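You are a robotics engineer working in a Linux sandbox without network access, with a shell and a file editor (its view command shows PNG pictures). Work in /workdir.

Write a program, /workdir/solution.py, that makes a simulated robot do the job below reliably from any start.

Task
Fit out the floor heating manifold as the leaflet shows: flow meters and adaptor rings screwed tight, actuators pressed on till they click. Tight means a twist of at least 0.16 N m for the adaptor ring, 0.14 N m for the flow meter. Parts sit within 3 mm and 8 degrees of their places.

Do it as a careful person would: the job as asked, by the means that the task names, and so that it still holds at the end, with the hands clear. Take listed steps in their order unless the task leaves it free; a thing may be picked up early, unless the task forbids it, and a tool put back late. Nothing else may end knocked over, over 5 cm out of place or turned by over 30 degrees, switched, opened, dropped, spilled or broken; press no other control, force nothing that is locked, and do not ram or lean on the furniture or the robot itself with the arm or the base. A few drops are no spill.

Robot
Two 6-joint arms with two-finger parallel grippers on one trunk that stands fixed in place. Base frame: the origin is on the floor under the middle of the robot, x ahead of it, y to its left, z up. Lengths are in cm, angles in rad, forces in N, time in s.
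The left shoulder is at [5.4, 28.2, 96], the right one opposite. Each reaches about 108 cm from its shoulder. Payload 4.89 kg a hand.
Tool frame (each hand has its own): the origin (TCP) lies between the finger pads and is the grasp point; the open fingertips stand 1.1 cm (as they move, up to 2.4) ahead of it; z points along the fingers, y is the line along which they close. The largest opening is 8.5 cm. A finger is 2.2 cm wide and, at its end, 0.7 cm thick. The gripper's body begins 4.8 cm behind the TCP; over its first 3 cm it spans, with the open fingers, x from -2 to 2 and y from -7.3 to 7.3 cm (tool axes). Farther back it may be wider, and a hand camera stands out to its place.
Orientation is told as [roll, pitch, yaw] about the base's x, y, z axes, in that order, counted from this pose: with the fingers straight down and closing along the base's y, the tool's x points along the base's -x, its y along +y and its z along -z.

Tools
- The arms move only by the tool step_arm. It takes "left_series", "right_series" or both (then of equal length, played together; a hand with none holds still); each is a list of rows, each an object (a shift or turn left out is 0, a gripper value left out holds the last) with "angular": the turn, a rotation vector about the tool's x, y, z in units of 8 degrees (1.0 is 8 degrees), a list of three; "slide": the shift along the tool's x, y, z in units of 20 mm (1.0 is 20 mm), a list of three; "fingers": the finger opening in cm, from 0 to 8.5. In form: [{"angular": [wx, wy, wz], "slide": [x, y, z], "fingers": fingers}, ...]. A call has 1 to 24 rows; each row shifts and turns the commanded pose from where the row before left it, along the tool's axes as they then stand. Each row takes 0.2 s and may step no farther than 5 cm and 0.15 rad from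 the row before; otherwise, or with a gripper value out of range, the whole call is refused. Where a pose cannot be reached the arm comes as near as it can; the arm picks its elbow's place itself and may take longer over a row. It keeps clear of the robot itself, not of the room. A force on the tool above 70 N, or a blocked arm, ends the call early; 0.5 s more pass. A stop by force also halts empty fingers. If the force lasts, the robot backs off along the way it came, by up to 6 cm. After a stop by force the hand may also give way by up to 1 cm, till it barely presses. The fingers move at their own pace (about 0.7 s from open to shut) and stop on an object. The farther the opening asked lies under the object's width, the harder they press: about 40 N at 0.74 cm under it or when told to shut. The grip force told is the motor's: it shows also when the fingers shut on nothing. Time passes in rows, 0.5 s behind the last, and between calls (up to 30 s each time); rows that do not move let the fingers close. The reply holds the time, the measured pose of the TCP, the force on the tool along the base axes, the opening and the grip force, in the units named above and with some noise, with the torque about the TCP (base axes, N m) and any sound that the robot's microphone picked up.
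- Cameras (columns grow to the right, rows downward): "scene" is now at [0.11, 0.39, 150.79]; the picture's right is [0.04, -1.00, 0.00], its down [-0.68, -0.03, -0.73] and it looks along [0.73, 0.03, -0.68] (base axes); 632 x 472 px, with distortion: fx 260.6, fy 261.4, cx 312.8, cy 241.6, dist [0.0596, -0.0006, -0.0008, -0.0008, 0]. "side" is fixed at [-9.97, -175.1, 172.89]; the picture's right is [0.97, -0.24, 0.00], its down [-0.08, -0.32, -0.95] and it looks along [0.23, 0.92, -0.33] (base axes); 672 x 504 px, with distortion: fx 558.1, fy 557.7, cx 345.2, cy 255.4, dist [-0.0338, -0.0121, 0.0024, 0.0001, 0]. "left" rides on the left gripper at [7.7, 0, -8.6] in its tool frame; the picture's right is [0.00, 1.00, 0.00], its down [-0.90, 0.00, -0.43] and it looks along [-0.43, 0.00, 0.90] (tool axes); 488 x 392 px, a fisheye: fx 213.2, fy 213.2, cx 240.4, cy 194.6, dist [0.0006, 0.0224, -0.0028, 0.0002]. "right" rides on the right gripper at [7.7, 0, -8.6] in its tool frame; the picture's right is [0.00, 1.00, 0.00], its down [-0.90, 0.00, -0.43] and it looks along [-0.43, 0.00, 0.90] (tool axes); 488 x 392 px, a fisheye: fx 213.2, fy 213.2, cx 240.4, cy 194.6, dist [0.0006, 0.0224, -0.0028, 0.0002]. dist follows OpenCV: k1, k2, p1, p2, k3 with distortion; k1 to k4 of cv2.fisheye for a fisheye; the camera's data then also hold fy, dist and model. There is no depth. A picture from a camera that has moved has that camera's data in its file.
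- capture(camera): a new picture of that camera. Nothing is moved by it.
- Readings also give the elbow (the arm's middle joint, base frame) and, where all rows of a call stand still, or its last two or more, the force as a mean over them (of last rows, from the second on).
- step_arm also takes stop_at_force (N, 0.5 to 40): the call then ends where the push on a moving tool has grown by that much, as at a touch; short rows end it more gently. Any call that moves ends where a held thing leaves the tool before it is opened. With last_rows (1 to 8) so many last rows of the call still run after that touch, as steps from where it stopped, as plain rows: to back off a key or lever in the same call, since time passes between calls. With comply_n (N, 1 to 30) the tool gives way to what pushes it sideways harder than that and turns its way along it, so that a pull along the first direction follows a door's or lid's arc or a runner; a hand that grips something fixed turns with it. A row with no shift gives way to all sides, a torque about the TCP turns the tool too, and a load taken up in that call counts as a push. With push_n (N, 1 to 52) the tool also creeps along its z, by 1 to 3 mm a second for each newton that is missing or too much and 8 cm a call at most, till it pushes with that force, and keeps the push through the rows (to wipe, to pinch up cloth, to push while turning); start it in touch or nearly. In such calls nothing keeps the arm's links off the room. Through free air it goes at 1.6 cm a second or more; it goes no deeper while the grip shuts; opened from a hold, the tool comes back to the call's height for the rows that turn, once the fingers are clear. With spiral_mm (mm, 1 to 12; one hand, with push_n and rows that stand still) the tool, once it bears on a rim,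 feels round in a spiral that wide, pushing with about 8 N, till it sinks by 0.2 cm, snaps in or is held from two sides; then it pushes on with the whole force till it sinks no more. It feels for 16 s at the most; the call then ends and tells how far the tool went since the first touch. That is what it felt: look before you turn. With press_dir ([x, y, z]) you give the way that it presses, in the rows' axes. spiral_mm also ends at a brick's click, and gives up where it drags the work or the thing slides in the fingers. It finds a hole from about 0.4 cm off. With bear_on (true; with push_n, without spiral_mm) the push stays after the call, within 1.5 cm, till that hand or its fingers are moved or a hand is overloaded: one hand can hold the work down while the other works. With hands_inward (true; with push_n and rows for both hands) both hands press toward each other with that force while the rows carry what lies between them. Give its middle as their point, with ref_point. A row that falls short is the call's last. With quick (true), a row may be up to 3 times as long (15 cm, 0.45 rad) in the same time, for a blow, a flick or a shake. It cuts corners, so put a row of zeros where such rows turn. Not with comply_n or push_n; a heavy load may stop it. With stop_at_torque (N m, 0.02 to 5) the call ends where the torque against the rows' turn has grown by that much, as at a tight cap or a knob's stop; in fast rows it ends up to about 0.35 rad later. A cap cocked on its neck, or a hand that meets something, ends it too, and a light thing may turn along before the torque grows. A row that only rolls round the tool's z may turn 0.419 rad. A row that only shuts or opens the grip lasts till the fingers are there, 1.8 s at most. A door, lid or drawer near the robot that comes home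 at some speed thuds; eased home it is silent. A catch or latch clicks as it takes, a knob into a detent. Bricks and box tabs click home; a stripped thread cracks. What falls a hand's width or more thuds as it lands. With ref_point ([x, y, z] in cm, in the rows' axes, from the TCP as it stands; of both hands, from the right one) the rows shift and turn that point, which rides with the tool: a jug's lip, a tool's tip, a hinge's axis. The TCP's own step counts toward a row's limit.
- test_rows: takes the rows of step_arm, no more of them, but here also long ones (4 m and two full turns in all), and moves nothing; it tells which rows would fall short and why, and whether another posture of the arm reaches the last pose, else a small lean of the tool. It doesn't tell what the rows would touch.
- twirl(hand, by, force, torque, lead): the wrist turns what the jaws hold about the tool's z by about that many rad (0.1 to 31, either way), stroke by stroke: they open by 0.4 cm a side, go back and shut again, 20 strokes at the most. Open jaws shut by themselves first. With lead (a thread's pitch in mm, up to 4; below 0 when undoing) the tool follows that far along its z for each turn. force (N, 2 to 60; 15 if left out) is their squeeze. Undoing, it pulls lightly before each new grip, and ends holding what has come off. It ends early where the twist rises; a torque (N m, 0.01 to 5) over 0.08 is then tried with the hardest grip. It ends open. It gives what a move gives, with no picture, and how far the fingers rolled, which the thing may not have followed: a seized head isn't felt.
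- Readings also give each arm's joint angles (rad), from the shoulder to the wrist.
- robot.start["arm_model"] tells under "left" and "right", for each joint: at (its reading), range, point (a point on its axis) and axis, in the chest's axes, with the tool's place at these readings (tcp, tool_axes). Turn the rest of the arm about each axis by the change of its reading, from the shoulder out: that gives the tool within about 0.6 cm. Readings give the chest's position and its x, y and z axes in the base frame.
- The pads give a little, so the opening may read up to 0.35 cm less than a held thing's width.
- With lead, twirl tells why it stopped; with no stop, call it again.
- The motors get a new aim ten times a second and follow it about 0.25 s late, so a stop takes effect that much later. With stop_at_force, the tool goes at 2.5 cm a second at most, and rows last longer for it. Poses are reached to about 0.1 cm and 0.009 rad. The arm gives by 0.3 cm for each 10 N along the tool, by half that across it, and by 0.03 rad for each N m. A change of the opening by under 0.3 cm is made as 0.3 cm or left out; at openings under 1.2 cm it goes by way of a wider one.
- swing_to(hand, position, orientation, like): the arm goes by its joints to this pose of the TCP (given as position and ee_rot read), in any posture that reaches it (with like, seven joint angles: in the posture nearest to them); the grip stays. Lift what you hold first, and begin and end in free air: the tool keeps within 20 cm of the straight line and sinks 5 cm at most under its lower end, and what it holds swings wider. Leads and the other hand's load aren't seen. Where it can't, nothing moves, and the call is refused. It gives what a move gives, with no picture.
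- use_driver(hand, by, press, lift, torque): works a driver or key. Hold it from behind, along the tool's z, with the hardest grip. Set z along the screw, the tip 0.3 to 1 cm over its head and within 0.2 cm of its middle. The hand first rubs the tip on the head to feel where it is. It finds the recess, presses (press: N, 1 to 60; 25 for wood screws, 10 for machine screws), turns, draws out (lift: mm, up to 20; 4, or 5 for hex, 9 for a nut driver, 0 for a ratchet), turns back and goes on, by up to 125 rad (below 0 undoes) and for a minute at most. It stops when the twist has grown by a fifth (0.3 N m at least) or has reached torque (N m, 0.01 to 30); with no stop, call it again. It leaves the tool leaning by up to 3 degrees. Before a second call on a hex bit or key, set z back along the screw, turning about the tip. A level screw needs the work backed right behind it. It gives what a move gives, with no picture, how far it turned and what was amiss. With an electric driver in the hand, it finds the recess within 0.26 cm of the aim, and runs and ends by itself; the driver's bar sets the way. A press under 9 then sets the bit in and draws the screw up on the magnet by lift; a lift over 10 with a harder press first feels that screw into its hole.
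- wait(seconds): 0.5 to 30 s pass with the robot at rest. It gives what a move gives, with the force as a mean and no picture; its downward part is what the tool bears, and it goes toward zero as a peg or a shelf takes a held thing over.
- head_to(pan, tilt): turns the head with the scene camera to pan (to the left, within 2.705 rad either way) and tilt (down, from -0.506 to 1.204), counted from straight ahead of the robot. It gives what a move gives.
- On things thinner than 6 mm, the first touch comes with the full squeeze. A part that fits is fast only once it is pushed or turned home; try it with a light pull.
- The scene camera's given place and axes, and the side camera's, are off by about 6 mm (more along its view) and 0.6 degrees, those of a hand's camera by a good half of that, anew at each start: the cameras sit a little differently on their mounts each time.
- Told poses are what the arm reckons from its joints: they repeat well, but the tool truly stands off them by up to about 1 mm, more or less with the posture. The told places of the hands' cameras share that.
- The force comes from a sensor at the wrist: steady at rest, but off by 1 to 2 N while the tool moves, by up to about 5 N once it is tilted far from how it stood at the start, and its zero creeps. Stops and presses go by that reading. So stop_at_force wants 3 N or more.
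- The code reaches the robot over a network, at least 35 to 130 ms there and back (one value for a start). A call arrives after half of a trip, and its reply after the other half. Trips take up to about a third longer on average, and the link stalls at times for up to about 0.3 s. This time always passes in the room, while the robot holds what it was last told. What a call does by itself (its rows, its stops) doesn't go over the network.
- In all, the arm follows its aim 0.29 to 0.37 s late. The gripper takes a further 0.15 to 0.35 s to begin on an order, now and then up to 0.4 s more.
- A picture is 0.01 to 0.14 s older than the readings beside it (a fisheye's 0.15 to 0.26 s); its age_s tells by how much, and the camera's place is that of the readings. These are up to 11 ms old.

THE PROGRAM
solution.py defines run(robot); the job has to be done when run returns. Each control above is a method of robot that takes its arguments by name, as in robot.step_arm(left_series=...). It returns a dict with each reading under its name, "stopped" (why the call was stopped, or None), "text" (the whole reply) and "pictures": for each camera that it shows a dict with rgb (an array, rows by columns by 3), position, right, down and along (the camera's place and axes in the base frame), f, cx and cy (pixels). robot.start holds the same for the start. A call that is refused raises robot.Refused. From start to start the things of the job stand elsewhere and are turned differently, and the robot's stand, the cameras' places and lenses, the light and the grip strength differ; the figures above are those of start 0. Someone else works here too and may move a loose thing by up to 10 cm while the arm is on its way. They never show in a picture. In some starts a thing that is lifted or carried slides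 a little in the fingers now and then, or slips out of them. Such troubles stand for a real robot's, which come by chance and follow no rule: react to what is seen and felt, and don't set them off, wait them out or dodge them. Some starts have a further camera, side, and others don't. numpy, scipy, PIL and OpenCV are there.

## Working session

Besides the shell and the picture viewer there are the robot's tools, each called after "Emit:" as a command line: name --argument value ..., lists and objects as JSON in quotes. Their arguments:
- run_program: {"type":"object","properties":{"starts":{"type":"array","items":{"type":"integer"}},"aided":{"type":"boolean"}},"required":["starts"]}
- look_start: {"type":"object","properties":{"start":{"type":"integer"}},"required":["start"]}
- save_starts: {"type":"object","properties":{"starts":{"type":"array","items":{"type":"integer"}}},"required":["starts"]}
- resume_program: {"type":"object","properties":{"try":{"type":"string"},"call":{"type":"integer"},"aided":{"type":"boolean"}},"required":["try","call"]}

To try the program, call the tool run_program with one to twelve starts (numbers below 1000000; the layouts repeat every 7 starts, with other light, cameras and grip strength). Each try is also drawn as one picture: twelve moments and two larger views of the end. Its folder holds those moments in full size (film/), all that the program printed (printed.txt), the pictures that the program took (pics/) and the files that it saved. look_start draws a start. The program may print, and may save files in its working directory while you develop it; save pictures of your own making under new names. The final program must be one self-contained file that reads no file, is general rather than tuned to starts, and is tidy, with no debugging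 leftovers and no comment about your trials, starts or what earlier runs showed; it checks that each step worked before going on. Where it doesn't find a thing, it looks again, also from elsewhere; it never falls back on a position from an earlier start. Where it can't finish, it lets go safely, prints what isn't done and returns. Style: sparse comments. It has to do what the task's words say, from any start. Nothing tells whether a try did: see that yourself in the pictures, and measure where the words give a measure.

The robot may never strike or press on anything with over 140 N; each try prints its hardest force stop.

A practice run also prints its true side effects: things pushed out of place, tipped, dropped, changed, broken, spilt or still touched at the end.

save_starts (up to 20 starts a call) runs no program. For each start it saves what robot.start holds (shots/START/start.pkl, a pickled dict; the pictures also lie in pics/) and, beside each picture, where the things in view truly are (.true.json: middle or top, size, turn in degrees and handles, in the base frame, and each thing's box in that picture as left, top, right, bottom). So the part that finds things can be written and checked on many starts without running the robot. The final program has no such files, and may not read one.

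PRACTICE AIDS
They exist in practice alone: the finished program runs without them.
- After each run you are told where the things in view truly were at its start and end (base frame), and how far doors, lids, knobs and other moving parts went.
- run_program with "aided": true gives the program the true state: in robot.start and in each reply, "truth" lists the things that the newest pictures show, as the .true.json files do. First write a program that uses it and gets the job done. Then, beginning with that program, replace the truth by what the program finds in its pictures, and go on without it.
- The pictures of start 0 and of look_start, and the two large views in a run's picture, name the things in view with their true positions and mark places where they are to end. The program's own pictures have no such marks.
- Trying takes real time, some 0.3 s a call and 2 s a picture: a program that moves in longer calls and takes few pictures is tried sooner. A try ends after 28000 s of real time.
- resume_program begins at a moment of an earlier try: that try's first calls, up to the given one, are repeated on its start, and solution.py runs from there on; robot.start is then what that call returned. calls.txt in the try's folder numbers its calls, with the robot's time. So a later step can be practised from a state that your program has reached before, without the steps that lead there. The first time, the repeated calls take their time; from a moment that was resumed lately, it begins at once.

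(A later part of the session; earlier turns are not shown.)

Emit:
run_program --starts '[0,1,3,4]' --aided true

```text
start 0: the program ran to its end; ended at 472 s after 219 calls; force stops 0; side effects: none; picture: runs/011_start0/film.png
truly, at the start (base frame, cm): valve insert middle [72.6, 37.0, 75.5], turned -69.0 degrees; locking collar middle [80.4, -22.7, 75.1], turned -83.0 degrees; valve insert middle [64.1, 27.3, 75.5], turned -83.0 degrees; locking collar middle [73.1, -26.3, 75.1], turned -100.0 degrees; valve insert middle [73.1, 10.7, 75.5], turned -54.0 degrees; locking collar middle [68.3, -33.7, 75.1], turned -51.0 degrees; red thermometer middle [92.7, -26.7, 76.2], turned -101.0 degrees; blue thermometer middle [94.0, -19.9, 76.2], turned -101.0 degrees; adaptor ring middle [73.2, 43.7, 74.9], turned -122.0 degrees; zone actuator middle [94.7, 29.6, 76.6], turned -71.0 degrees; flow meter middle [99.8, -18.9, 78.8], turned -101.0 degrees; adaptor ring middle [72.0, 26.7, 74.9], turned -103.0 degrees; zone actuator middle [90.1, 36.6, 76.6], turned -111.0 degrees; flow meter middle [98.8, -24.3, 78.8], turned -101.0 degrees; adaptor ring middle [81.3, 19.7, 74.9], turned -63.0 degrees; zone actuator middle [86.3, 29.2, 76.6], turned -91.0 degrees
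truly, at the end (base frame, cm): valve insert middle [72.6, 37.0, 75.5], turned -69.0 degrees; locking collar middle [80.4, -22.7, 75.1], turned -83.0 degrees; valve insert middle [64.1, 27.3, 75.5], turned -83.0 degrees; locking collar middle [73.1, -26.3, 75.1], turned -100.0 degrees; valve insert middle [73.1, 10.7, 75.5], turned -54.0 degrees; locking collar middle [68.3, -33.7, 75.1], turned -51.0 degrees; red thermometer middle [92.7, -26.7, 76.2], turned -101.0 degrees; blue thermometer middle [94.0, -19.9, 76.2], turned -101.0 degrees; adaptor ring middle [73.2, 43.7, 74.9], turned -122.0 degrees; zone actuator middle [94.7, 29.6, 76.6], turned -71.0 degrees; flow meter middle [90.5, 4.5, 87.9], turned -59.0 degrees; adaptor ring middle [72.0, 26.7, 74.9], turned -103.0 degrees; zone actuator middle [90.1, 36.6, 76.6], turned -111.0 degrees; flow meter middle [90.5, -1.5, 87.8], turned -32.0 degrees; adaptor ring middle [81.3, 19.7, 74.9], turned -63.0 degrees; zone actuator middle [86.3, 29.2, 76.6], turned -91.0 degrees
the flow meter slipped out of the fingers
no flow meter is found within reach
Traceback (most recent call last):
  File "solution.py", line 1059, in run
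    self.fit(step)
    ~~~~~~~~^^^^^^
  File "solution.py", line 1045, in fit
    plan = self.plan(step)
  File "solution.py", line 910, in plan
    raise Trouble(f'no {step.kind.name} is found within reach')
<run_path>.Trouble: no flow meter is found within reach

During handling of the above exception, another exception occurred:

Traceback (most recent call last):
  File "solution.py", line 1133, in run
    job.run()
    ~~~~~~~^^
  File "solution.py", line 1064, in run
    arm.load = None
    ^^^^^^^^
AttributeError: 'NoneType' object has no attribute 'load' and no __dict__ for setting new attributes

start 1: the program ran to its end; ended at 1118 s after 496 calls; force stops 0; side effects: none; picture: runs/011_start1/film.png
truly, at the start (base frame, cm): valve insert middle [73.5, 49.5, 75.5], turned -106.0 degrees; locking collar middle [71.3, -4.0, 75.1], turned -69.0 degrees; valve insert middle [66.3, 36.3, 75.5], turned -73.0 degrees; locking collar middle [68.6, -12.9, 75.1], turned -84.0 degrees; valve insert middle [67.8, 23.2, 75.5], turned -68.0 degrees; locking collar middle [72.4, -28.3, 75.1], turned -98.0 degrees; red thermometer middle [79.5, -22.1, 76.2], turned -103.0 degrees; blue thermometer middle [81.1, -15.2, 76.2], turned -103.0 degrees; adaptor ring middle [85.0, 51.1, 74.9], turned -103.0 degrees; zone actuator middle [96.5, 37.2, 76.6], turned -58.0 degrees; flow meter middle [86.9, -14.5, 78.8], turned -103.0 degrees; adaptor ring middle [79.4, 44.4, 74.9], turned -107.0 degrees; zone actuator middle [92.4, 46.6, 76.6], turned -86.0 degrees; flow meter middle [85.7, -19.8, 78.8], turned -103.0 degrees; adaptor ring middle [73.4, 34.3, 74.9], turned -108.0 degrees; zone actuator middle [83.6, 24.9, 76.6], turned -67.0 degrees
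truly, at the end (base frame, cm): valve insert middle [73.5, 49.5, 75.5], turned -106.0 degrees; locking collar middle [90.5, 8.5, 86.4], turned -76.0 degrees; valve insert middle [79.5, 8.5, 83.5], turned -95.0 degrees; locking collar middle [90.5, 2.5, 86.2], turned -99.0 degrees; valve insert middle [79.5, 2.5, 83.5], turned -83.0 degrees; locking collar middle [90.6, 14.4, 86.4], turned -99.0 degrees; red thermometer middle [90.5, 20.5, 85.8], turned -84.0 degrees; blue thermometer middle [81.1, -15.2, 76.2], turned -103.0 degrees; adaptor ring middle [79.5, 14.5, 83.8], turned -130.0 degrees; zone actuator middle [96.5, 37.2, 76.6], turned -58.0 degrees; flow meter middle [90.5, 8.5, 87.4], turned -89.0 degrees; adaptor ring middle [79.5, 8.5, 83.4], turned -126.0 degrees; zone actuator middle [92.4, 46.6, 76.6], turned -86.0 degrees; flow meter middle [90.5, 14.5, 87.4], turned -82.0 degrees; adaptor ring middle [79.5, 2.5, 83.4], turned -131.0 degrees; zone actuator middle [83.6, 24.9, 76.6], turned -67.0 degrees
the valve insert is no longer where it was
the valve insert is no longer where it was
the valve insert is no longer where it was
the adaptor ring did not go in
no adaptor ring is found within reach
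Traceback (most recent call last):
  File "solution.py", line 1059, in run
    self.fit(step)
    ~~~~~~~~^^^^^^
  File "solution.py", line 1045, in fit
    plan = self.plan(step)
  File "solution.py", line 910, in plan
    raise Trouble(f'no {step.kind.name} is found within reach')
<run_path>.Trouble: no adaptor ring is found within reach

During handling of the above exception, another exception occurred:

Traceback (most recent call last):
  File "solution.py", line 1133, in run
    job.run()
    ~~~~~~~^^
  File "solution.py", line 1064, in run
    arm.load = None
    ^^^^^^^^
AttributeError: 'NoneType' object has no attribute 'load' and no __dict__ for setting new attributes

start 3: the program ran to its end; ended at 1323 s after 575 calls; force stops 0; side effects: none; picture: runs/011_start3/film.png
truly, at the start (base frame, cm): valve insert middle [67.7, 36.3, 75.5], turned -84.0 degrees; locking collar middle [84.7, -17.8, 75.1], turned -74.0 degrees; valve insert middle [72.3, 31.0, 75.5], turned -107.0 degrees; locking collar middle [76.4, -18.4, 75.1], turned -87.0 degrees; valve insert middle [68.0, 11.5, 75.5], turned -105.0 degrees; locking collar middle [73.9, -23.4, 75.1], turned -88.0 degrees; red thermometer middle [87.4, -36.0, 76.2], turned -94.0 degrees; blue thermometer middle [87.8, -29.0, 76.2], turned -94.0 degrees; adaptor ring middle [82.3, 42.9, 74.9], turned -63.0 degrees; zone actuator middle [99.6, 29.5, 76.6], turned -102.0 degrees; flow meter middle [93.4, -27.4, 78.8], turned -94.0 degrees; adaptor ring middle [78.0, 34.8, 74.9], turned -73.0 degrees; zone actuator middle [86.5, 34.1, 76.6], turned -91.0 degrees; flow meter middle [93.1, -32.8, 78.8], turned -94.0 degrees; adaptor ring middle [72.2, 17.7, 74.9], turned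 -66.0 degrees; zone actuator middle [88.9, 24.1, 76.6], turned -52.0 degrees
truly, at the end (base frame, cm): valve insert middle [79.5, 4.5, 83.5], turned -109.0 degrees; locking collar middle [90.5, 4.4, 86.4], turned -90.0 degrees; valve insert middle [79.5, -1.5, 83.5], turned -131.0 degrees; locking collar middle [90.5, -1.5, 86.4], turned -47.0 degrees; valve insert middle [79.5, -7.5, 83.5], turned -121.0 degrees; locking collar middle [90.5, -7.6, 86.4], turned -67.0 degrees; red thermometer middle [90.5, 10.4, 85.8], turned -95.0 degrees; blue thermometer middle [79.5, 10.4, 83.8], turned -26.0 degrees; adaptor ring middle [79.5, 4.5, 83.4], turned -92.0 degrees; zone actuator middle [79.5, 4.5, 86.2], turned -151.0 degrees; flow meter middle [90.5, 4.5, 87.4], turned -43.0 degrees; adaptor ring middle [79.5, -1.5, 83.4], turned -99.0 degrees; zone actuator middle [79.5, -7.5, 86.2], turned -120.0 degrees; flow meter middle [90.5, -1.5, 87.4], turned -72.0 degrees; adaptor ring middle [79.5, -7.5, 83.4], turned -81.0 degrees; zone actuator middle [79.5, -1.5, 86.2], turned -71.0 degrees
the flow meter slipped out of the fingers

start 4: the program ran to its end; ended at 683 s after 304 calls; force stops 0; side effects: none; picture: runs/011_start4/film.png
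truly, at the start (base frame, cm): valve insert middle [73.7, 26.2, 75.5], turned -115.0 degrees; locking collar middle [64.7, -31.8, 75.1], turned -82.0 degrees; valve insert middle [74.8, 19.1, 75.5], turned -84.0 degrees; locking collar middle [77.5, -27.6, 75.1], turned -64.0 degrees; locking collar middle [79.9, -35.6, 75.1], turned -102.0 degrees; red thermometer middle [91.3, -41.3, 76.2], turned -95.0 degrees; blue thermometer middle [91.9, -34.3, 76.2], turned -95.0 degrees; adaptor ring middle [87.4, 20.7, 74.9], turned -79.0 degrees; zone actuator middle [88.2, 30.2, 76.6], turned -79.0 degrees; flow meter middle [97.5, -32.8, 78.8], turned -95.0 degrees; adaptor ring middle [74.0, 9.6, 74.9], turned -111.0 degrees; zone actuator middle [98.4, 18.9, 76.6], turned -118.0 degrees; flow meter middle [97.1, -38.3, 78.8], turned -95.0 degrees; adaptor ring middle [82.0, 9.7, 74.9], turned -115.0 degrees; zone actuator middle [88.6, 10.3, 76.6], turned -93.0 degrees; flow meter middle [96.6, -43.8, 78.8], turned -95.0 degrees
truly, at the end (base frame, cm): valve insert middle [73.7, 26.2, 75.5], turned -115.0 degrees; locking collar middle [90.6, -17.6, 86.4], turned -52.0 degrees; valve insert middle [74.8, 19.1, 75.5], turned -84.0 degrees; locking collar middle [90.5, -5.6, 86.7], turned -71.0 degrees; valve insert middle [84.2, 4.3, 75.5], turned -100.0 degrees; locking collar middle [90.5, -11.6, 86.4], turned -55.0 degrees; red thermometer middle [91.3, -41.3, 76.2], turned -95.0 degrees; blue thermometer middle [91.9, -34.3, 76.2], turned -95.0 degrees; adaptor ring middle [87.4, 20.7, 74.9], turned -79.0 degrees; zone actuator middle [88.2, 30.2, 76.6], turned -79.0 degrees; flow meter middle [90.5, -5.5, 87.7], turned -131.0 degrees; adaptor ring middle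 [74.0, 9.6, 74.9], turned -111.0 degrees; zone actuator middle [98.4, 18.9, 76.6], turned -118.0 degrees; flow meter middle [90.5, -11.5, 87.4], turned -78.0 degrees; adaptor ring middle [82.0, 9.7, 74.9], turned -115.0 degrees; zone actuator middle [88.6, 10.3, 76.6], turned -93.0 degrees
the locking collar did not go in
no locking collar is found within reach
Traceback (most recent call last):
  File "solution.py", line 1059, in run
    self.fit(step)
    ~~~~~~~~^^^^^^
  File "solution.py", line 1045, in fit
    plan = self.plan(step)
  File "solution.py", line 910, in plan
    raise Trouble(f'no {step.kind.name} is found within reach')
<run_path>.Trouble: no locking collar is found within reach

During handling of the above exception, another exception occurred:

Traceback (most recent call last):
  File "solution.py", line 1133, in run
    job.run()
    ~~~~~~~^^
  File "solution.py", line 1064, in run
    arm.load = None
    ^^^^^^^^
AttributeError: 'NoneType' object has no attribute 'load' and no __dict__ for setting new attributes
```

```bash
cd /workdir/runs; cut -c1-190 011_start3/notes.txt | grep -v found | head -150
```

```text
  41.2 #28 p15 calibrated left [79.56 -1.51 73.92] 0.8 [ 7.88 -0.32 -8.74]
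  67.7 #41 p21 calibrated right [79.56 -1.58 73.91] 0.81 [ 7.78  0.49 -8.96]
  67.7 #41 p21 plan flow meter right 0.24 tilt 0.18 1
  84.1 #43 p22 locate flow meter 1.03 [0. 0. 0.]
  84.1 #43 p22   refined [0.03 0.  ] 0.77
  89.7 #45 p22 at grip [ 0.    0.05 -0.04] [-0.2 -0.4  0.7] 
  91.3 #46 p22 gripped 2.48 [-0.3 -0.1  0.7]
  92.4 #48 p23 hold [ 0.03 -0.06  0.06] 0.67
  94.2 #49 p23     [reply] stopped in row 4 (right hand): the held thing left the tool; the commanded pose is now the measured one 
 117.0 #68 p33 plan flow meter right 0.34 tilt 0.18 1
 130.9 #70 p34 locate flow meter 1.06 [0. 0. 0.]
 130.9 #70 p34   refined [ 0.02 -0.  ] 0.82
 136.5 #72 p34 at grip [ 0.01 -0.03 -0.08] [ 0.1 -0.2  0.6] 
 138.1 #73 p34 gripped 2.45 [ 0.  -0.6  0.6]
 139.2 #75 p35 hold [-0.03 -0.04  0.08] 0.73
 144.7 #78 p36 hold [-0.12  0.04  0.04] 0.77
 144.7 #78 p36 socket [0.01 0.01] 0.81
 146.9 #79 p36     [reply] stopped in row 8 (right hand): the force on the tool changed by as much as was asked; the commanded pose now l 
 146.9 #79 p36 put [-0.02 -0.01 -0.1 ] [0.6 0.3 1. ] stopped in row 8 (right hand): the force on the tool changed by as much as was asked; the commanded pose now lies on the row's line, as f
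 148.3 #80 p36 strokes right 0.21 -0.77 1.55
 152.7 #83 p37 socket [-0.01 -0.04] 0.77
 164.8 #87 p37 stroke 2.31 [-1.3 -0.4  0.2] [ 1.1 -0.2  3.1] [ 0.07 -0.09  0.06] 2.48 
 176.8 #91 p37 stroke 4.63 [-1.8 -0.2  0.5] [-1.8  1.   3.3] [0.02 0.16 0.03] 2.48 
 188.9 #95 p37 stroke 6.95 [-2.4  0.4 -0.4] [-4.5 -1.4  1.5] [ 0.01 -0.01  0.08] 2.48 
 200.9 #99 p37 stroke 9.27 [-2.8 -0.8  0.6] [-4.7 -1.5  1.6] [0.06 0.17 0.04] 2.45 
 213.3 #103 p37 stroke 11.59 [-5.9 -0.3  1. ] [-7.7  0.2  2.3] [0.03 0.22 0.08] 2.45 
 225.3 #107 p37 stroke 13.91 [-8.7 -1.1  1.5] [-14.9  -1.7   3.1] [0.08 0.07 0.04] 2.45 
 237.8 #111 p37 stroke 16.22 [-11.4  -3.    2.7] [-14.4  -3.3   4.3] [0.15 0.3  0.01] 2.48 
 250.3 #115 p37 stroke 18.54 [-14.2  -2.5   1.6] [-18.6  -3.5   2.6] [0.08 0.26 0.  ] 2.45 
 261.9 #119 p37     [reply] stopped in row 13 (right hand): the torque grew by the amount asked; the commanded pose is now the measured on 
 261.9 #119 p37 stroke 20.09 [-16.3  -1.8   3.2] [ 3.5 -4.2  1.7] [-0.06 -0.22 -0.18] 2.45 stopped in row 13 (right hand): the torque grew by the amoun
 263.4 #120 p37   tighten [ 1.1 -4.3  3.1] [ 0.1  -0.22  0.3 ]
 267.3 #123 p38 socket [0.04 0.01] 0.78
 267.3 #123 p38 verify 0.0 1.35 [0.04 0.01 0.  ]
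 267.3 #123 p38 plan flow meter right 0.37 tilt 0.24 1
 271.6 #126 p39 locate flow meter 1.09 [0.1 0.  0. ]
 271.6 #126 p39   refined [-0.01  0.01] 0.77
 276.9 #128 p39 at grip [-0.01  0.06 -0.05] [ 0.2 -0.2  0.5] 
 278.5 #129 p39 gripped 2.48 [ 0.5 -0.5  0.9]
 279.6 #131 p40 hold [ 0.05 -0.03  0.04] 0.77
 285.4 #134 p41 hold [0.05 0.15 0.05] 0.74
 285.4 #134 p41 socket [ 0.01 -0.03] 0.81
 287.8 #135 p41     [reply] stopped in row 8 (right hand): the force on the tool changed by as much as was asked; the commanded pose now l 
 287.8 #135 p41 put [0.04 0.06 0.11] [-0.1 -0.1  1.8] stopped in row 8 (right hand): the force on the tool changed by as much as was asked; the commanded pose now lies on the row's line, as 
 289.2 #136 p41 strokes left 0.35 -1.35 0.25
 301.1 #140 p42 socket [ 0.03 -0.05] 0.79
 311.2 #144 p42 stroke 1.6 [0.  0.  0.2] [-5.3  1.1  3.1] [ 0.06 -0.05 -0.02] 2.48 
 321.0 #148 p42 stroke 3.19 [-0.6  1.7  0.3] [ 0.8 -2.1  3. ] [-0.08  0.02 -0.02] 2.45 
 331.3 #152 p42 stroke 4.79 [-0.9  2.9  0.4] [-1.2  1.2  5.7] [-0.13 -0.03  0.  ] 2.45 
 341.6 #156 p42 stroke 6.37 [0.  0.  0.3] [ 0.1 -3.3  1.2] [ 0.02 -0.04  0.03] 2.45 
 351.1 #160 p42 stroke 7.97 [ 0.8 -1.2 -0.1] [-3.1 -1.4  3.7] [-0.04 -0.3  -0.04] 2.48 
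 360.8 #164 p42 stroke 9.56 [-0.8  1.6  0.4] [ 0.2 -1.4  4.6] [-0.05 -0.04  0.02] 2.48 
 370.8 #168 p42 stroke 11.16 [ 0.4 -0.3  0.2] [ 3.6 -3.9  2.1] [-0.08  0.03  0.02] 2.48 
 380.8 #172 p42 stroke 12.75 [ 1.2 -3.  -0.5] [ 1.3 -7.2  4.3] [-0.26  0.09 -0.02] 2.48 
 391.3 #176 p42 stroke 14.34 [ 1.5 -4.8  0.3] [-2.2 -5.9  1.2] [-0.24 -0.27  0.02] 2.48 
 401.3 #180 p42 stroke 15.93 [ 3.8 -6.1  1. ] [  5.6 -10.1   3.9] [-0.38  0.07 -0.04] 2.48 
 411.6 #184 p42 stroke 17.52 [ 5.3 -8.9 -0.8] [  4.5 -12.    2.5] [-0.32 -0.1   0.04] 2.48 
 422.5 #188 p42 stroke 19.12 [ 4.4 -8.6  1.2] [ 3.2 -9.4  3.7] [-0.22 -0.16  0.09] 2.48 
 432.6 #192 p42     [reply] stopped in row 11 (left hand): the torque grew by the amount asked; the commanded pose is now the measured one 
 432.6 #192 p42 stroke 20.49 [ 4.9 -7.9  0.3] [0.2 0.  2. ] [ 0.01 -0.02 -0.21] 2.45 stopped in row 11 (left hand): the torque grew by the amount
 434.1 #193 p42   tighten [ 0.2 -0.3 -0.6] [ 0.01 -0.02  0.27]
 435.6 #194 p42   tighten [-1.  -1.8 -1.5] [0.04 0.06 0.63]
 439.6 #197 p43 socket [-0.02 -0.1 ] 0.78
 439.6 #197 p43 verify 0.15 1.44 [-0.02 -0.1   0.  ]
 439.6 #197 p43 plan flow meter right 0.53 tilt 0.36 1
 448.4 #200 p44 locate flow meter 1.19 [0. 0. 0.]
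 448.4 #200 p44   refined [ 0.03 -0.03] 0.81
 453.8 #202 p44 at grip [ 0.05  0.03 -0.07] [-0.2 -0.5  1.5] 
 455.4 #203 p44 gripped 2.48 [ 0.3 -0.3  2.1]
 456.5 #205 p45 hold [-0.01 -0.03  0.08] 0.78
 462.3 #208 p46 hold [ 0.02 -0.08  0.07] 0.77
 462.3 #208 p46 socket [0.01 0.01] 0.82
 464.5 #209 p46     [reply] stopped in row 7 (right hand): the force on the tool changed by as much as was asked; the commanded pose now l 
 464.5 #209 p46 put [ 0.06  0.06 -0.07] [-0.4  0.1  0.7] stopped in row 7 (right hand): the force on the tool changed by as much as was asked; the commanded pose now lies on the row's line, 
 465.9 #210 p46 strokes left 0.35 -1.58 0.16
 478.0 #214 p47 socket [-0.01 -0.07] 0.78
 488.6 #218 p47 stroke 1.73 [-1.1  1.8  0.6] [-0.5  1.8  4.4] [0.08 0.08 0.04] 2.48 
 499.4 #222 p47 stroke 3.47 [-0.8  3.4  0.2] [-1.1  3.3  1.9] [ 0.   -0.02  0.03] 2.48 
 510.2 #226 p47 stroke 5.2 [-1.   2.4  0.8] [-0.1  0.7  6.3] [-0.05  0.04  0.06] 2.48 
 520.6 #230 p47 stroke 6.94 [-0.1  0.5  0.3] [-0.1  0.2  2.9] [-0.09 -0.05  0.09] 2.48 
 530.7 #234 p47 stroke 8.68 [-1.   2.9  0.3] [-0.3  0.2  5.6] [-0.07  0.12  0.04] 2.48 
 541.0 #238 p47 stroke 10.41 [-0.4  3.1  0. ] [-0.8  0.3  1.1] [-0.11 -0.09  0.  ] 2.48 
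 551.0 #242 p47 stroke 12.15 [-0.6  2.3  0. ] [ 2.2 -0.1  5.9] [-0.12  0.27  0.04] 2.45 
 561.4 #246 p47 stroke 13.89 [-0.7  2.   0.5] [-1.5  0.3  1.5] [-0.07 -0.09  0.08] 2.48 
 572.1 #250 p47 stroke 15.63 [0.3 1.8 0.2] [0.2 1.3 4.3] [-0.09  0.05 -0.02] 2.45 
 582.2 #254 p47 stroke 17.37 [-0.2  1.3  0.5] [-2.1  2.1  4.6] [-0.02 -0.07  0.1 ] 2.48 
 591.8 #258 p47     [reply] stopped in row 11 (left hand): the torque grew by the amount asked; the commanded pose is now the measured one 
 591.8 #258 p47 stroke 18.63 [-0.8  2.7  1.1] [-0.3  0.6  2.4] [ 0.   -0.04 -0.2 ] 2.48 stopped in row 11 (left hand): the torque grew by the amount
 593.4 #259 p47   tighten [-1.5 -2.6 -6.8] [-0.09 -0.04  0.25]
 594.9 #260 p47   tighten [ 2.3 -3.7 -9.7] [-0.21  0.08  0.43]
 599.4 #263 p48 socket [-0.01 -0.05] 0.75
 599.4 #263 p48 verify 0.05 1.43 [-0.01 -0.05  0.  ]
 599.4 #263 p48 plan locking collar right 0.3 tilt 0.18 1
 606.9 #266 p49 locate locking collar 1.02 [-0.1  0.   0. ]
 606.9 #266 p49   refined [ 0.03 -0.03] 0.85
 613.5 #268 p49 at grip [-0.05 -0.06  0.04] [ 0.  -0.8  0.6] 
 615.7 #269 p49 gripped 3.31 [-0.1 -1.1  0.8]
 616.9 #271 p50 hold [-0.09  0.17  0.08] 0.86
 622.0 #274 p51 hold [-0.17 -0.06  0.01] 0.84
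 622.0 #274 p51 socket [ 0.01 -0.03] 0.85
 627.4 #275 p51 put [-0.03 -0.04 -0.18] [-1.3  0.2  6.2] 
 631.3 #278 p52 socket [ 0.05 -0.03] 0.78
 631.3 #278 p52 verify -0.05 1.04 [ 0.05 -0.03  0.  ]
 631.3 #278 p52 plan locking collar right 0.32 tilt 0.24 1
 633.9 #280 p53 locate locking collar 1.04 [ 0.  -0.1  0. ]
 633.9 #280 p53   refined [ 0.03 -0.01] 0.86
 640.3 #282 p53 at grip [ 0.   -0.01 -0.05] [-0.3 -0.1  1.1] 
 641.8 #283 p53 gripped 3.31 [-0.3 -0.3  1.2]
 643.0 #285 p54 hold [-0.07  0.08  0.08] 0.86
 648.1 #288 p55 hold [-0.09  0.09  0.06] 0.87
 648.1 #288 p55 socket [ 0.03 -0.  ] 0.75
 653.3 #289 p55     [reply] stopped in row 22 (right hand): the force on the tool changed by as much as was asked; the commanded pose now  
 653.3 #289 p55 put [ 0.03  0.06 -0.01] [0.4 0.3 1. ] stopped in row 22 (right hand): the force on the tool changed by as much as was asked; the commanded pose now lies on the row's line, as
 656.8 #292 p56 socket [ 0.02 -0.03] 0.76
 656.8 #292 p56 verify 0.1 1.08 [ 0.02 -0.03  0.  ]
 656.8 #292 p56 plan locking collar right 0.66 tilt 0.42 1
 662.3 #295 p57 locate locking collar 1.07 [0. 0. 0.]
 662.3 #295 p57   refined [-0.    0.05] 0.86
 668.7 #297 p57 at grip [ 0.08  0.02 -0.02] [ 0.3 -0.1 -0.2] 
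 670.3 #298 p57 gripped 3.28 [0.3 0.5 1. ]
 671.4 #300 p58 hold [-0.07  0.04  0.02] 0.86
 676.6 #303 p59 hold [-0.1   0.09  0.02] 0.86
 676.6 #303 p59 socket [0.04 0.03] 0.81
 681.8 #304 p59     [reply] stopped in row 22 (right hand): the force on the tool changed by as much as was asked; the commanded pose now  
 681.8 #304 p59 put [ 0.02 -0.03  0.01] [0.9 0.  1.6] stopped in row 22 (right hand): the force on the tool changed by as much as was asked; the commanded pose now lies on the row's line, as
 685.2 #307 p60 socket [0.04 0.02] 0.78
 685.2 #307 p60 verify 0.0 1.02 [0.04 0.02 0.  ]
 685.2 #307 p60 plan red thermometer right 0.72 tilt 0.66 1
 690.5 #309 p61 locate red thermometer 1.09 [0.1 0.  0. ]
 690.5 #309 p61   refined [0.02 0.01] 0.71
 696.0 #311 p61 at grip [ 0.02 -0.02 -0.02] [-0.7 -0.7  1.7] 
 698.2 #312 p61 gripped 3.92 [-0.5 -0.7  1.7]
 699.4 #314 p62 hold [-0.06  0.01  0.04] 0.65
 705.8 #317 p63 hold [-0.15  0.09 -0.04] 0.86
 705.8 #317 p63 socket [ 0.1  -0.05] 0.73
 709.3 #318 p63 put [0.   0.01 0.  ] [ 0.1 -1.1  7. ] 
 713.2 #321 p64 socket [ 0.14 -0.06] 0.84
 713.2 #321 p64 verify 0.1 1.18 [ 0.14 -0.06  0.  ]
 713.2 #321 p64 plan valve insert right 0.0 tilt 0.0 1
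 716.0 #323 p65 locate valve insert 0.61 [0.1 0.  0. ]
 716.0 #323 p65   refined [-0.05  0.  ] 0.64
 722.9 #325 p65 at grip [ 0.    0.04 -0.01] [ 0.  -0.3  0.5] 
 724.3 #326 p65 gripped 2.09 [-0.3  0.3  0.7]
 725.4 #328 p66 hold [-0.17  0.17  0.01] 0.65
 730.1 #331 p67 hold [-0.16  0.15  0.02] 0.65
 730.1 #331 p67 socket [-0.03 -0.01] 0.81
 733.1 #332 p67     [reply] stopped in row 12 (right hand): the force on the tool changed by as much as was asked; the commanded pose now  
 733.1 #332 p67 put [ 0.04  0.02 -0.02] [-0.2 -0.2  2. ] stopped in row 12 (right hand): the force on the tool changed by as much as was asked; the commanded pose now lies on the row's line,
 736.6 #335 p68 socket [-0.05  0.  ] 0.85
 736.6 #335 p68 verify -0.4 0.79 [-0.05  0.    0.  ]
```

View /workdir/runs/011_start3/film.png

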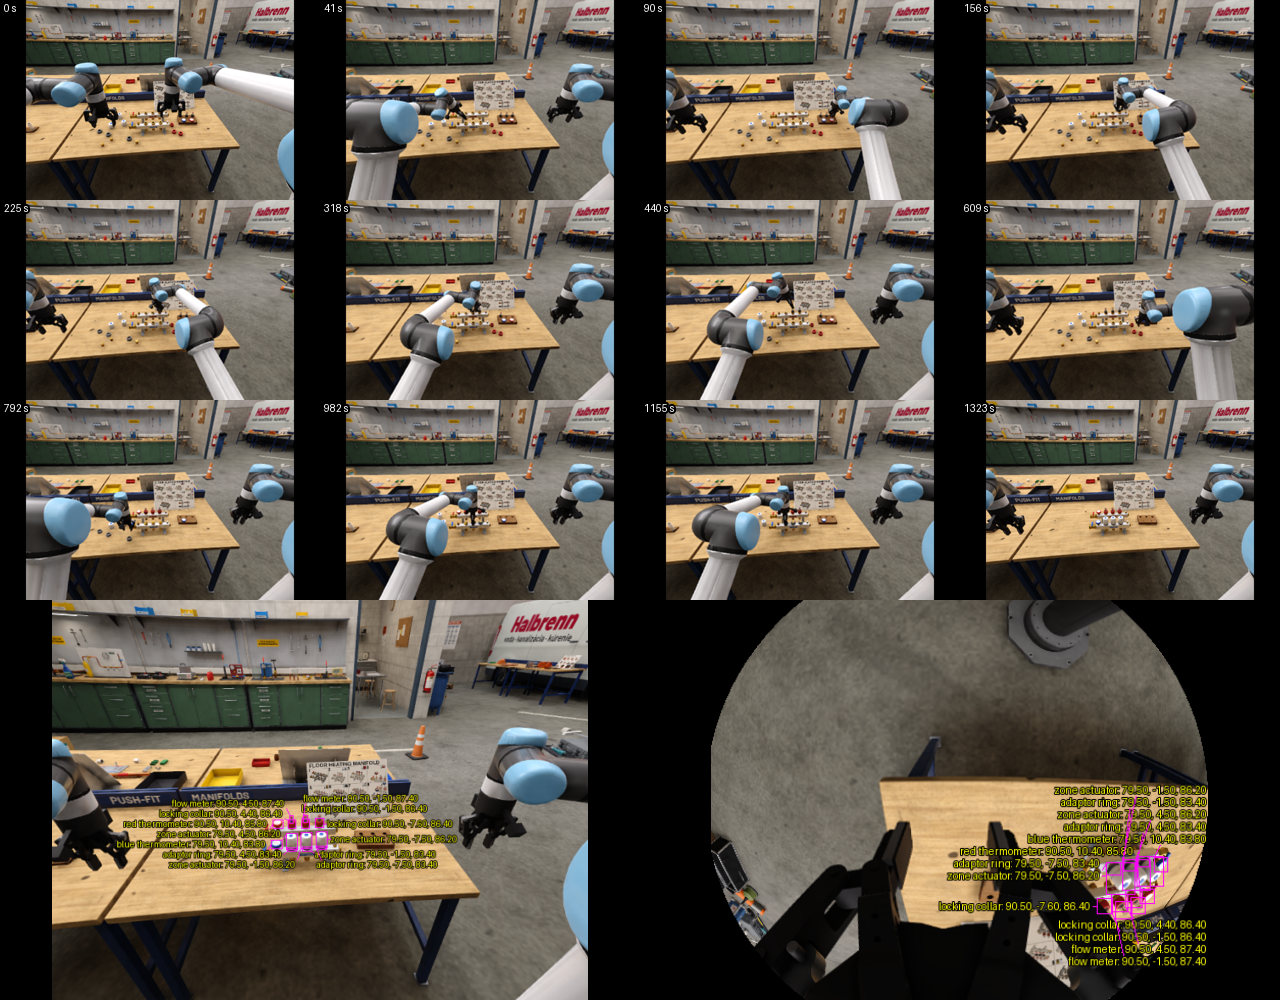

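```bash
cd /workdir/runs; ls 011_start3 | head; sed -n 84,92p 011_start3/calls.txt | cut -c1-300; cut -c1-150 011_start3/notes.txt | grep -v found | tail -n +151 | grep -v 'reply.*force on the tool\|refined' | sed 's/stopped in.*/STOP/'
```

```text
calls.txt
film
film.png
log.pkl
notes.txt
pics
printed.txt
solution.py
84 155.8 s step_arm
85 158.6 s step_arm
86 160.1 s step_arm
87 164.8 s step_arm
88 166.2 s step_arm
89 170.7 s step_arm
90 172.2 s step_arm
91 176.8 s step_arm
92 178.6 s step_arm
 736.6 #335 p68 plan valve insert left 0.1 tilt 0.0 1
 743.4 #338 p69 locate valve insert 0.69 [-0.1  0.   0. ]
 749.6 #340 p69 at grip [-0.05 -0.04  0.  ] [ 0.2  0.7 -0.4] 
 751.1 #341 p69 gripped 2.09 [0.  0.4 0. ]
 752.3 #343 p70 hold [-0.26  0.25 -0.04] 0.54
 757.4 #346 p71 hold [-0.07  0.04  0.11] 0.52
 757.4 #346 p71 socket [-0.07  0.01] 0.83
 760.4 #347 p71 put [-0.01 -0.06 -0.01] [-0.1 -0.2  1.2] STOP
 763.9 #350 p72 socket [-0.06 -0.  ] 0.8
 763.9 #350 p72 verify -0.35 0.76 [-0.06 -0.    0.  ]
 763.9 #350 p72 plan valve insert left 0.0 tilt 0.0 1
 767.4 #352 p73 locate valve insert 0.77 [-0.1  0.1  0. ]
 773.6 #354 p73 at grip [-0.05 -0.09 -0.09] [-1.1  0.9 -1. ] 
 775.1 #355 p73 gripped 2.09 [-1.   0.6  0.4]
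 776.3 #357 p74 hold [-0.07  0.02  0.07] 0.56
 781.4 #360 p75 hold [ 0.11 -0.14  0.27] 0.54
 781.4 #360 p75 socket [-0.04  0.01] 0.78
 784.2 #361 p75 put [ 0.02 -0.02  0.01] [-0.4 -1.3  2. ] STOP
 787.7 #364 p76 socket [-0.07 -0.01] 0.81
 787.7 #364 p76 verify -0.4 0.76 [-0.07 -0.01  0.  ]
 787.7 #364 p76 plan adaptor ring left 0.06 tilt 0.06 1
 790.1 #366 p77 locate adaptor ring 0.99 [0.  0.1 0. ]
 796.8 #368 p77 at grip [ 0.03 -0.   -0.03] [-0.3  0.2 -0.1] 
 798.9 #369 p77 gripped 3.82 [-0.1  0.4  0.3]
 800.0 #371 p78 hold [-0.02 -0.04 -0.02] 0.76
 804.9 #374 p79 hold [-0.01 -0.03  0.01] 0.69
 804.9 #374 p79 socket [-0.07  0.  ] 0.75
 808.0 #375 p79 put [ 0.01 -0.01 -0.1 ] [-0.4  0.4  0.9] STOP
 809.4 #376 p79 strokes left 0.0 -1.46 1.44
 814.1 #379 p80 socket [-0.08 -0.01] 0.79
 828.0 #383 p80 stroke 2.91 [ 3.8 -1.5  0.4] [ 1.6 -0.9  4. ] [ 0.12 -0.12  0.03] 3.89 
 842.5 #387 p80 stroke 5.81 [ 3.4 -1.7 -0.1] [ 3.5 -0.4  0.1] [-0.04 -0.13  0.02] 3.82 
 856.4 #391 p80 stroke 8.71 [-0.3  0.1 -0.1] [-1.3  3.3  2.9] [-0.02  0.12  0.03] 3.89 
 871.0 #395 p80 stroke 11.62 [ 1.1 -0.6  0.5] [ 5.  -1.1 -0.5] [-0.05  0.23  0.01] 3.85 
 886.0 #399 p80 stroke 14.51 [ 7.4 -5.6 -0.3] [ 0.2 -0.3  4.5] [ 0.05 -0.03  0.06] 3.89 
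 900.1 #403 p80 stroke 17.41 [-0.3  0.7  0.2] [ 5.6 -0.1  0.5] [-0.18  0.01  0.03] 3.89 
 912.3 #407 p80     [reply] STOP
 912.3 #407 p80 stroke 18.55 [ 4.3 -1.4  0.1] [-1.3 -0.1  2.1] [-0.1  -0.06 -0.2 ] 3.82 STOP
 913.8 #408 p80   tighten [-5.7  3.   3. ] [-0.5   0.01  0.26]
 915.4 #409 p80   tighten [-2.7  2.2  3.8] [-0.46  0.14  0.31]
 918.9 #412 p81 socket [-0.08  0.  ] 0.77
 918.9 #412 p81 verify -0.15 1.06 [-0.08  0.    0.  ]
 918.9 #412 p81 plan adaptor ring left 0.01 tilt 0.0 1
 922.3 #414 p82 locate adaptor ring 0.95 [ 0.  -0.1  0. ]
 929.1 #416 p82 at grip [ 0.06 -0.05  0.15] [ 0.   0.5 -0.7] 
 931.2 #417 p82 gripped 3.89 [-0.2  0.5 -0.2]
 932.3 #419 p83 hold [ 0.03  0.13 -0.01] 0.67
 937.7 #422 p84 hold [0.09 0.07 0.01] 0.59
 937.7 #422 p84 socket [-0.04  0.  ] 0.79
 941.0 #423 p84 put [ 0.02 -0.02  0.09] [-0.4 -0.2  1.3] STOP
 942.4 #424 p84 strokes left 0.0 -1.39 1.51
 947.1 #427 p85 socket [-0.03  0.02] 0.79
 962.0 #431 p85 stroke 2.9 [0.9 0.1 0.9] [ 2.  -2.6  1.7] [-0.2   0.46  0.04] 3.85 
 975.9 #435 p85 stroke 5.8 [ 0.  -0.4  0. ] [-1.6 -2.7  2.1] [ 0.06 -0.2   0.04] 3.85 
 989.7 #439 p85 stroke 8.7 [ 0.2 -0.2  0.5] [ 1.  -2.2  3.1] [-0.26  0.39  0.01] 3.89 
1004.2 #443 p85 stroke 11.61 [-0.5 -0.2  0.1] [ 3.5 -6.9  0.4] [-0.02  0.28  0.06] 3.82 
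1021.3 #447 p85 stroke 14.5 [0.7 0.1 0. ] [ 2.  -5.4  1.5] [-0.18  0.29  0.08] 3.89 
1036.1 #451 p85 stroke 17.41 [ 0.4 -0.2  1. ] [ 3.8 -7.6  0. ] [-0.22 -0.02  0.02] 3.74 
1048.7 #455 p85     [reply] STOP
1048.7 #455 p85 stroke 18.57 [ 1.6 -0.3  0.4] [ 0.7  0.2 -0.6] [ 0.09 -0.03 -0.16] 3.89 STOP
1050.2 #456 p85   tighten [10.  -1.5 -1.3] [ 0.42 -0.17  0.18]
1051.7 #457 p85   tighten [14.8 -3.  -0.8] [ 0.19 -0.32  0.1 ]
1053.3 #458 p85   tighten [17.4 -4.1  0.1] [ 0.07 -0.22  0.16]
1054.8 #459 p85   tighten [17.6 -4.2 -1.1] [-0.01 -0.28  0.2 ]
1056.3 #460 p85   tighten [17.6 -5.5  0.8] [-0.2  -0.26  0.29]
1060.9 #463 p86 socket [-0.04  0.  ] 0.8
1060.9 #463 p86 verify -0.1 1.05 [-0.04  0.    0.  ]
1060.9 #463 p86 plan adaptor ring left 0.02 tilt 0.0 1
1064.7 #465 p87 locate adaptor ring 1.03 [0. 0. 0.]
1071.5 #467 p87 at grip [ 0.04 -0.02  0.03] [-0.3  0.8 -0.4] 
1073.7 #468 p87 gripped 3.89 [ 0.   0.6 -0.1]
1074.8 #470 p88 hold [ 0.07  0.01 -0.  ] 0.67
1080.4 #473 p89 hold [ 0.07 -0.   -0.02] 0.68
1080.4 #473 p89 socket [-0.05 -0.02] 0.72
1083.5 #474 p89 put [ 0.04 -0.03 -0.02] [-0.3 -0.3  1.4] STOP
1085.1 #475 p89 strokes left 0.0 -1.32 1.58
1090.0 #478 p90 socket [-0.03  0.01] 0.8
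1103.2 #482 p90 stroke 2.9 [-1.6 -0.5  0.2] [ 0.1 -0.7  3.5] [ 0.01 -0.02  0.01] 3.82 
1120.1 #486 p90 stroke 5.8 [0.  0.2 0. ] [ 0.3 -1.6  4.5] [-0.24  0.25  0.08] 3.89 
1134.8 #490 p90 stroke 8.7 [ 0.3 -0.3  0.4] [ 4.7 -1.8  1.1] [-0.06 -0.1  -0.02] 3.82 
1148.4 #494 p90 stroke 11.6 [-0.2  0.  -0.3] [-0.8 -2.2  0.9] [-0.09 -0.16  0.05] 3.89 
1163.1 #498 p90 stroke 14.51 [ 0.3 -0.2  0.1] [0.  0.6 2.8] [-0.09 -0.03 -0.03] 3.82 
1177.2 #502 p90 stroke 17.41 [-0.3  0.2  0.2] [ 0.5 -3.   2.5] [0.06 0.04 0.06] 3.89 
1188.5 #506 p90     [reply] STOP
1188.5 #506 p90 stroke 18.66 [-0.1  0.1 -0.1] [ 1.6 -1.2 -0.1] [ 0.07  0.05 -0.19] 3.85 STOP
1190.1 #507 p90   tighten [-0.7 -0.6  0.2] [ 0.12 -0.06  0.17]
1191.6 #508 p90   tighten [ 0.1 -3.2  2.5] [0.15 0.   0.23]
1193.2 #509 p90   tighten [ 1.  -4.   2.4] [0.15 0.11 0.2 ]
1194.7 #510 p90   tighten [ 1.  -3.8  4.1] [ 0.12 -0.07  0.89]
1198.7 #513 p91 socket [-0.03  0.01] 0.81
1198.7 #513 p91 verify -0.15 1.06 [-0.03  0.01  0.  ]
1198.7 #513 p91 plan actuator left 0.06 tilt 0.06 1
1201.7 #515 p92 locate actuator 1.09 [ 0.  -0.1  0. ]
1207.5 #517 p92 at grip [ 0.03 -0.   -0.02] [ 0.4  0.3 -0.2] 
1209.7 #518 p92 gripped 4.28 [ 0.5  0.8 -0.7]
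1210.8 #520 p93 hold [-0.07 -0.12  0.06] 0.55
1216.6 #523 p94 hold [-0.   -0.22 -0.02] 0.6
1216.6 #523 p94 socket [-0.02 -0.  ] 0.77
1219.2 #524 p94 put [-0.08  0.03  0.06] [-0.6 -0.9  2.2] STOP
1222.4 #525 p94     [reply] None heard: snap
1222.4 #525 p94 press [-0.18  0.04 -0.1 ] [-9.6  4.1 34.3] heard: snap
1227.1 #528 p95 socket [-0.07  0.01] 0.73
1227.1 #528 p95 verify -0.2 1.34 [-0.07  0.01  0.  ]
1227.1 #528 p95 plan actuator left 0.08 tilt 0.0 1
1232.2 #531 p96 locate actuator 1.14 [-0.1  0.   0. ]
1238.0 #533 p96 at grip [ 0.03 -0.06  0.05] [-0.3  1.  -0.1] 
1240.2 #534 p96 gripped 4.28 [-0.1  0.9  0. ]
1241.3 #536 p97 hold [-0.08 -0.13  0.01] 0.58
1246.4 #539 p98 hold [-0.05 -0.18 -0.02] 0.57
1246.4 #539 p98 socket [-0.02  0.  ] 0.76
1249.1 #540 p98 put [-0.1   0.08  0.04] [-2.6  1.5 -5.9] STOP
1252.2 #541 p98 press [-0.19  0.16 -0.  ] [-9.5  6.5 32.6] head pan, tilt: [-0.07, 0.572]
1256.6 #544 p99 socket [-0.02  0.01] 0.72
1256.6 #544 p99 verify -0.15 1.32 [-0.02  0.01  0.  ]
1256.6 #544 p99 plan actuator left 0.3 tilt 0.24 1
1262.8 #546 p100 locate actuator 1.06 [-0.1  0.   0. ]
1268.5 #548 p100 at grip [-0.11 -0.05 -0.02] [ 1.   0.5 -0.7] 
1270.8 #549 p100 gripped 4.28 [ 0.8  0.4 -0.4]
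1271.9 #551 p101 hold [-0.21  0.21  0.16] 0.62
1277.2 #554 p102 hold [-0.05 -0.16  0.08] 0.59
1277.2 #554 p102 socket [-0.03 -0.03] 0.69
1280.0 #555 p102 put [-0.01  0.08  0.02] [-1.2  0.6  1.8] STOP
1283.2 #556 p102     [reply] None heard: snap
1283.2 #556 p102 press [-0.07  0.1  -0.09] [-9.6  3.7 35. ] heard: snap
1287.5 #559 p103 socket [-0.02  0.02] 0.69
1287.5 #559 p103 verify 0.05 1.35 [-0.02  0.02  0.  ]
1287.5 #559 p103 plan blue thermometer right 0.3 tilt 0.12 1
1296.3 #562 p104 locate blue thermometer 1.15 [0.1 0.  0. ]
1301.9 #564 p104 at grip [ 0.05 -0.07  0.01] [-0.7 -0.4  0.7] 
1304.1 #565 p104 gripped 3.96 [-0.9 -0.5  0.9]
1305.2 #567 p105 hold [0.01 0.03 0.01] 0.88
1311.3 #570 p106 hold [-0.    0.06  0.02] 0.85
1311.3 #570 p106 socket [-0.01 -0.02] 0.69
1314.7 #571 p106 put [ 0.03  0.04 -0.01] [-0.4 -0.6  0.9] STOP
1318.2 #574 p107 socket [-0.05 -0.02] 0.76
1318.2 #574 p107 verify -0.1 1.17 [-0.05 -0.02  0.  ]
1322.8 #575 p107 end 59.1
```

```bash
cd /workdir/runs; cut -c1-150 011_start0/notes.txt | grep -v 'reply.*force on the tool\|refined' | sed 's/stopped in.*force on.*/STOP/' | awk '!/found/ || $NF<0.85'
```

```text
  39.8 #28 p15 calibrated left [79.47 -1.56 74.02] 0.78 [ 7.43  0.32 -8.39]
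  66.0 #41 p21 calibrated right [79.47 -1.53 73.91] 0.8 [ 7.6  -0.3  -8.17]
  66.0 #41 p21 found flow meter [100.   -18.8   75.62] 0.83
  66.0 #41 p21 plan flow meter right 0.22 tilt 0.18 1
  82.1 #43 p22 locate flow meter 0.88 [0. 0. 0.]
  87.5 #45 p22 at grip [-0.02  0.01 -0.11] [-0.9  0.3 -0.2] 
  88.8 #46 p22 gripped 2.48 [-0.7  0.1  0.3]
  89.8 #48 p23 hold [-0.11  0.03  0.01] 0.75
  94.7 #51 p24 hold [-0.14  0.03 -0.02] 0.75
  94.7 #51 p24 socket [0.04 0.02] 0.8
  96.7 #52 p24 put [-0.02  0.02 -0.09] [-0.3  0.3  1.8] STOP
  98.0 #53 p24 strokes right 0.21 -0.78 1.54
 102.3 #56 p25 socket [0.03 0.05] 0.77
 113.5 #60 p25 stroke 2.33 [1.  0.3 0.4] [ 1.9 -3.1  1.8] [-0.05  0.11  0.07] 2.48 
 124.7 #64 p25 stroke 4.65 [-0.8  0.5  0. ] [1.8 0.4 2. ] [-0.12  0.1   0.06] 2.48 
 136.2 #68 p25 stroke 6.98 [-2.1 -0.4  0.5] [ 0.5 -0.3  0. ] [0.08 0.03 0.04] 2.48 
 147.8 #72 p25 stroke 9.3 [-0.3  0.1  0. ] [2.8 0.2 2.6] [-0.22  0.12  0.04] 2.48 
 159.2 #76 p25 stroke 11.62 [-0.2  0.2  0.2] [ 2.1 -2.8  3.3] [-0.19  0.18  0.08] 2.48 
 170.9 #80 p25 stroke 13.95 [-1.   0.1  0.4] [ 0.6 -3.5 -0.6] [0.   0.   0.09] 2.48 
 181.9 #84 p25 stroke 16.27 [1.1 0.4 0.2] [ 2.  -3.1  2.5] [0.01 0.2  0.07] 2.48 
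 192.9 #88 p25     [reply] stopped in row 18 (right hand): the torque grew by the amount asked; the commanded pose is now the measured on 
 192.9 #88 p25 stroke 18.59 [-2.2 -0.3  0.9] [ 0.1 -2.   0.9] [0.08 0.15 0.09] 2.44 stopped in row 18 (right hand): the torque grew by the amoun
 194.3 #89 p25   tighten [-3.6 -2.   2.8] [0.14 0.05 0.27]
 195.8 #90 p25   tighten [-5.2 -1.9  1.6] [0.07 0.02 0.27]
 197.3 #91 p25   tighten [-0.4  2.   4.5] [0.05 0.21 0.38]
 201.6 #94 p26 socket [ 0.02 -0.04] 0.83
 201.6 #94 p26 verify 0.0 1.24 [ 0.02 -0.04  0.  ]
 201.6 #94 p26 plan flow meter right 0.32 tilt 0.24 1
 206.4 #97 p27 locate flow meter 1.04 [ 0.  -0.1  0. ]
 211.6 #99 p27 at grip [-0.03  0.04  0.05] [ 0.  -0.3 -0.5] 
 213.1 #100 p27 gripped 2.44 [ 0.3  0.5 -0.4]
 214.1 #102 p28 hold [-0.04  0.11  0.09] 0.73
 219.1 #105 p29 hold [-0.01  0.07  0.09] 0.72
 219.1 #105 p29 socket [0.03 0.02] 0.78
 221.6 #106 p29 put [-0.01  0.03  0.02] [-0.2 -0.5  1. ] STOP
 222.8 #107 p29 strokes left 0.35 -1.35 0.25
 234.4 #111 p30 socket [0.06 0.02] 0.81
 244.0 #115 p30 stroke 1.6 [-0.2  0.   0.4] [ 2.1 -4.6  6.3] [-0.09  0.1   0.02] 2.48 
 254.4 #119 p30 stroke 3.2 [ 0.7 -2.3  0.2] [ 2.3 -7.8  0.4] [-0.05 -0.31  0.03] 2.48 
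 264.1 #123 p30 stroke 4.79 [ 1.7 -4.6  0.5] [ 2.2 -7.3  5. ] [-0.19 -0.08  0.02] 2.48 
 273.8 #127 p30 stroke 6.39 [ 3.4 -8.2  0.1] [  4.8 -11.6  -0.3] [-0.25 -0.14  0.01] 2.48 
 283.8 #131 p30 stroke 7.98 [ 3.9 -9.1  0.6] [  5.6 -12.8   4.8] [-0.27 -0.23  0.02] 2.44 
 293.4 #135 p30 stroke 9.58 [ 7.6 -9.2  0.4] [  5.7 -11.1   0.8] [-0.01 -0.24  0.13] 2.48 
 303.1 #139 p30 stroke 11.17 [ 5.4 -9.6  0.6] [  1.1 -12.4   6.1] [-0.2  -0.35  0.01] 2.44 
 312.9 #143 p30 stroke 12.77 [  7.8 -11.8   0.1] [  7.3 -14.8   0.8] [-0.16 -0.29  0.07] 2.44 
 322.8 #147 p30 stroke 14.36 [ 3.2 -8.   0.8] [ 4.9 -9.9  4.6] [-0.14 -0.07  0.07] 2.48 
 332.3 #151 p30 stroke 15.95 [ 4.  -8.9 -0.2] [  3.4 -12.2   0.6] [-0.14 -0.4   0.08] 2.48 
 342.4 #155 p30 stroke 17.55 [  7.5 -10.5   1.4] [  2.9 -11.2   3.6] [-0.16 -0.21  0.05] 2.44 
 352.2 #159 p30 stroke 19.14 [  8.1 -11.7  -0.1] [  6.2 -13.6   1.6] [-0.22 -0.28  0.09] 2.44 
 362.9 #163 p30 stroke 20.74 [  7.4 -13.7  -0.6] [  2.1 -12.5   0. ] [-0.04 -0.14  0.1 ] 2.48 
 372.8 #167 p30 stroke 22.32 [  8.4 -12.3   0.7] [  8.5 -15.3   1.7] [-0.32 -0.27  0.04] 2.44 
 382.6 #171 p30 stroke 23.91 [  7.  -12.3  -0.3] [  1.9 -12.    2.4] [-0.18 -0.28  0.08] 2.44 
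 392.7 #175 p30 stroke 25.5 [  5.  -11.2  -0.3] [  3.  -12.7   0.5] [-0.23 -0.26  0.01] 2.48 
 402.6 #179 p30 stroke 27.1 [  1.3 -11.7   0.4] [  1.2 -13.8   0.8] [-0.16 -0.14 -0.03] 2.48 
 412.9 #183 p30 stroke 28.69 [  1.6 -10.7  -0.4] [  3.5 -13.8   2. ] [-0.26 -0.02  0.  ] 2.48 
 422.9 #187 p30 stroke 30.28 [  4.3 -10.5   0.6] [  2.  -12.8   1.3] [-0.15 -0.29  0.03] 2.44 
 427.1 #190 p31 socket [ 0.03 -0.02] 0.75
 427.1 #190 p31 verify 0.5 1.36 [ 0.03 -0.02  0.  ]
 427.1 #190 p31 plan flow meter right 0.53 tilt 0.36 1
 436.2 #193 p32 locate flow meter 1.12 [-0.2 -0.1  0. ]
 441.4 #195 p32 at grip [ 0.01  0.   -0.09] [ 0.3 -0.3 -1.2] 
 442.7 #196 p32 gripped 2.48 [ 0.4  0.  -0.8]
 443.7 #198 p33 hold [-0.05 -0.03  0.05] 0.72
 472.1 #219 p43 found valve insert [72.7  36.9  74.02] 0.84
 472.1 #219 p43 end 37.71
```

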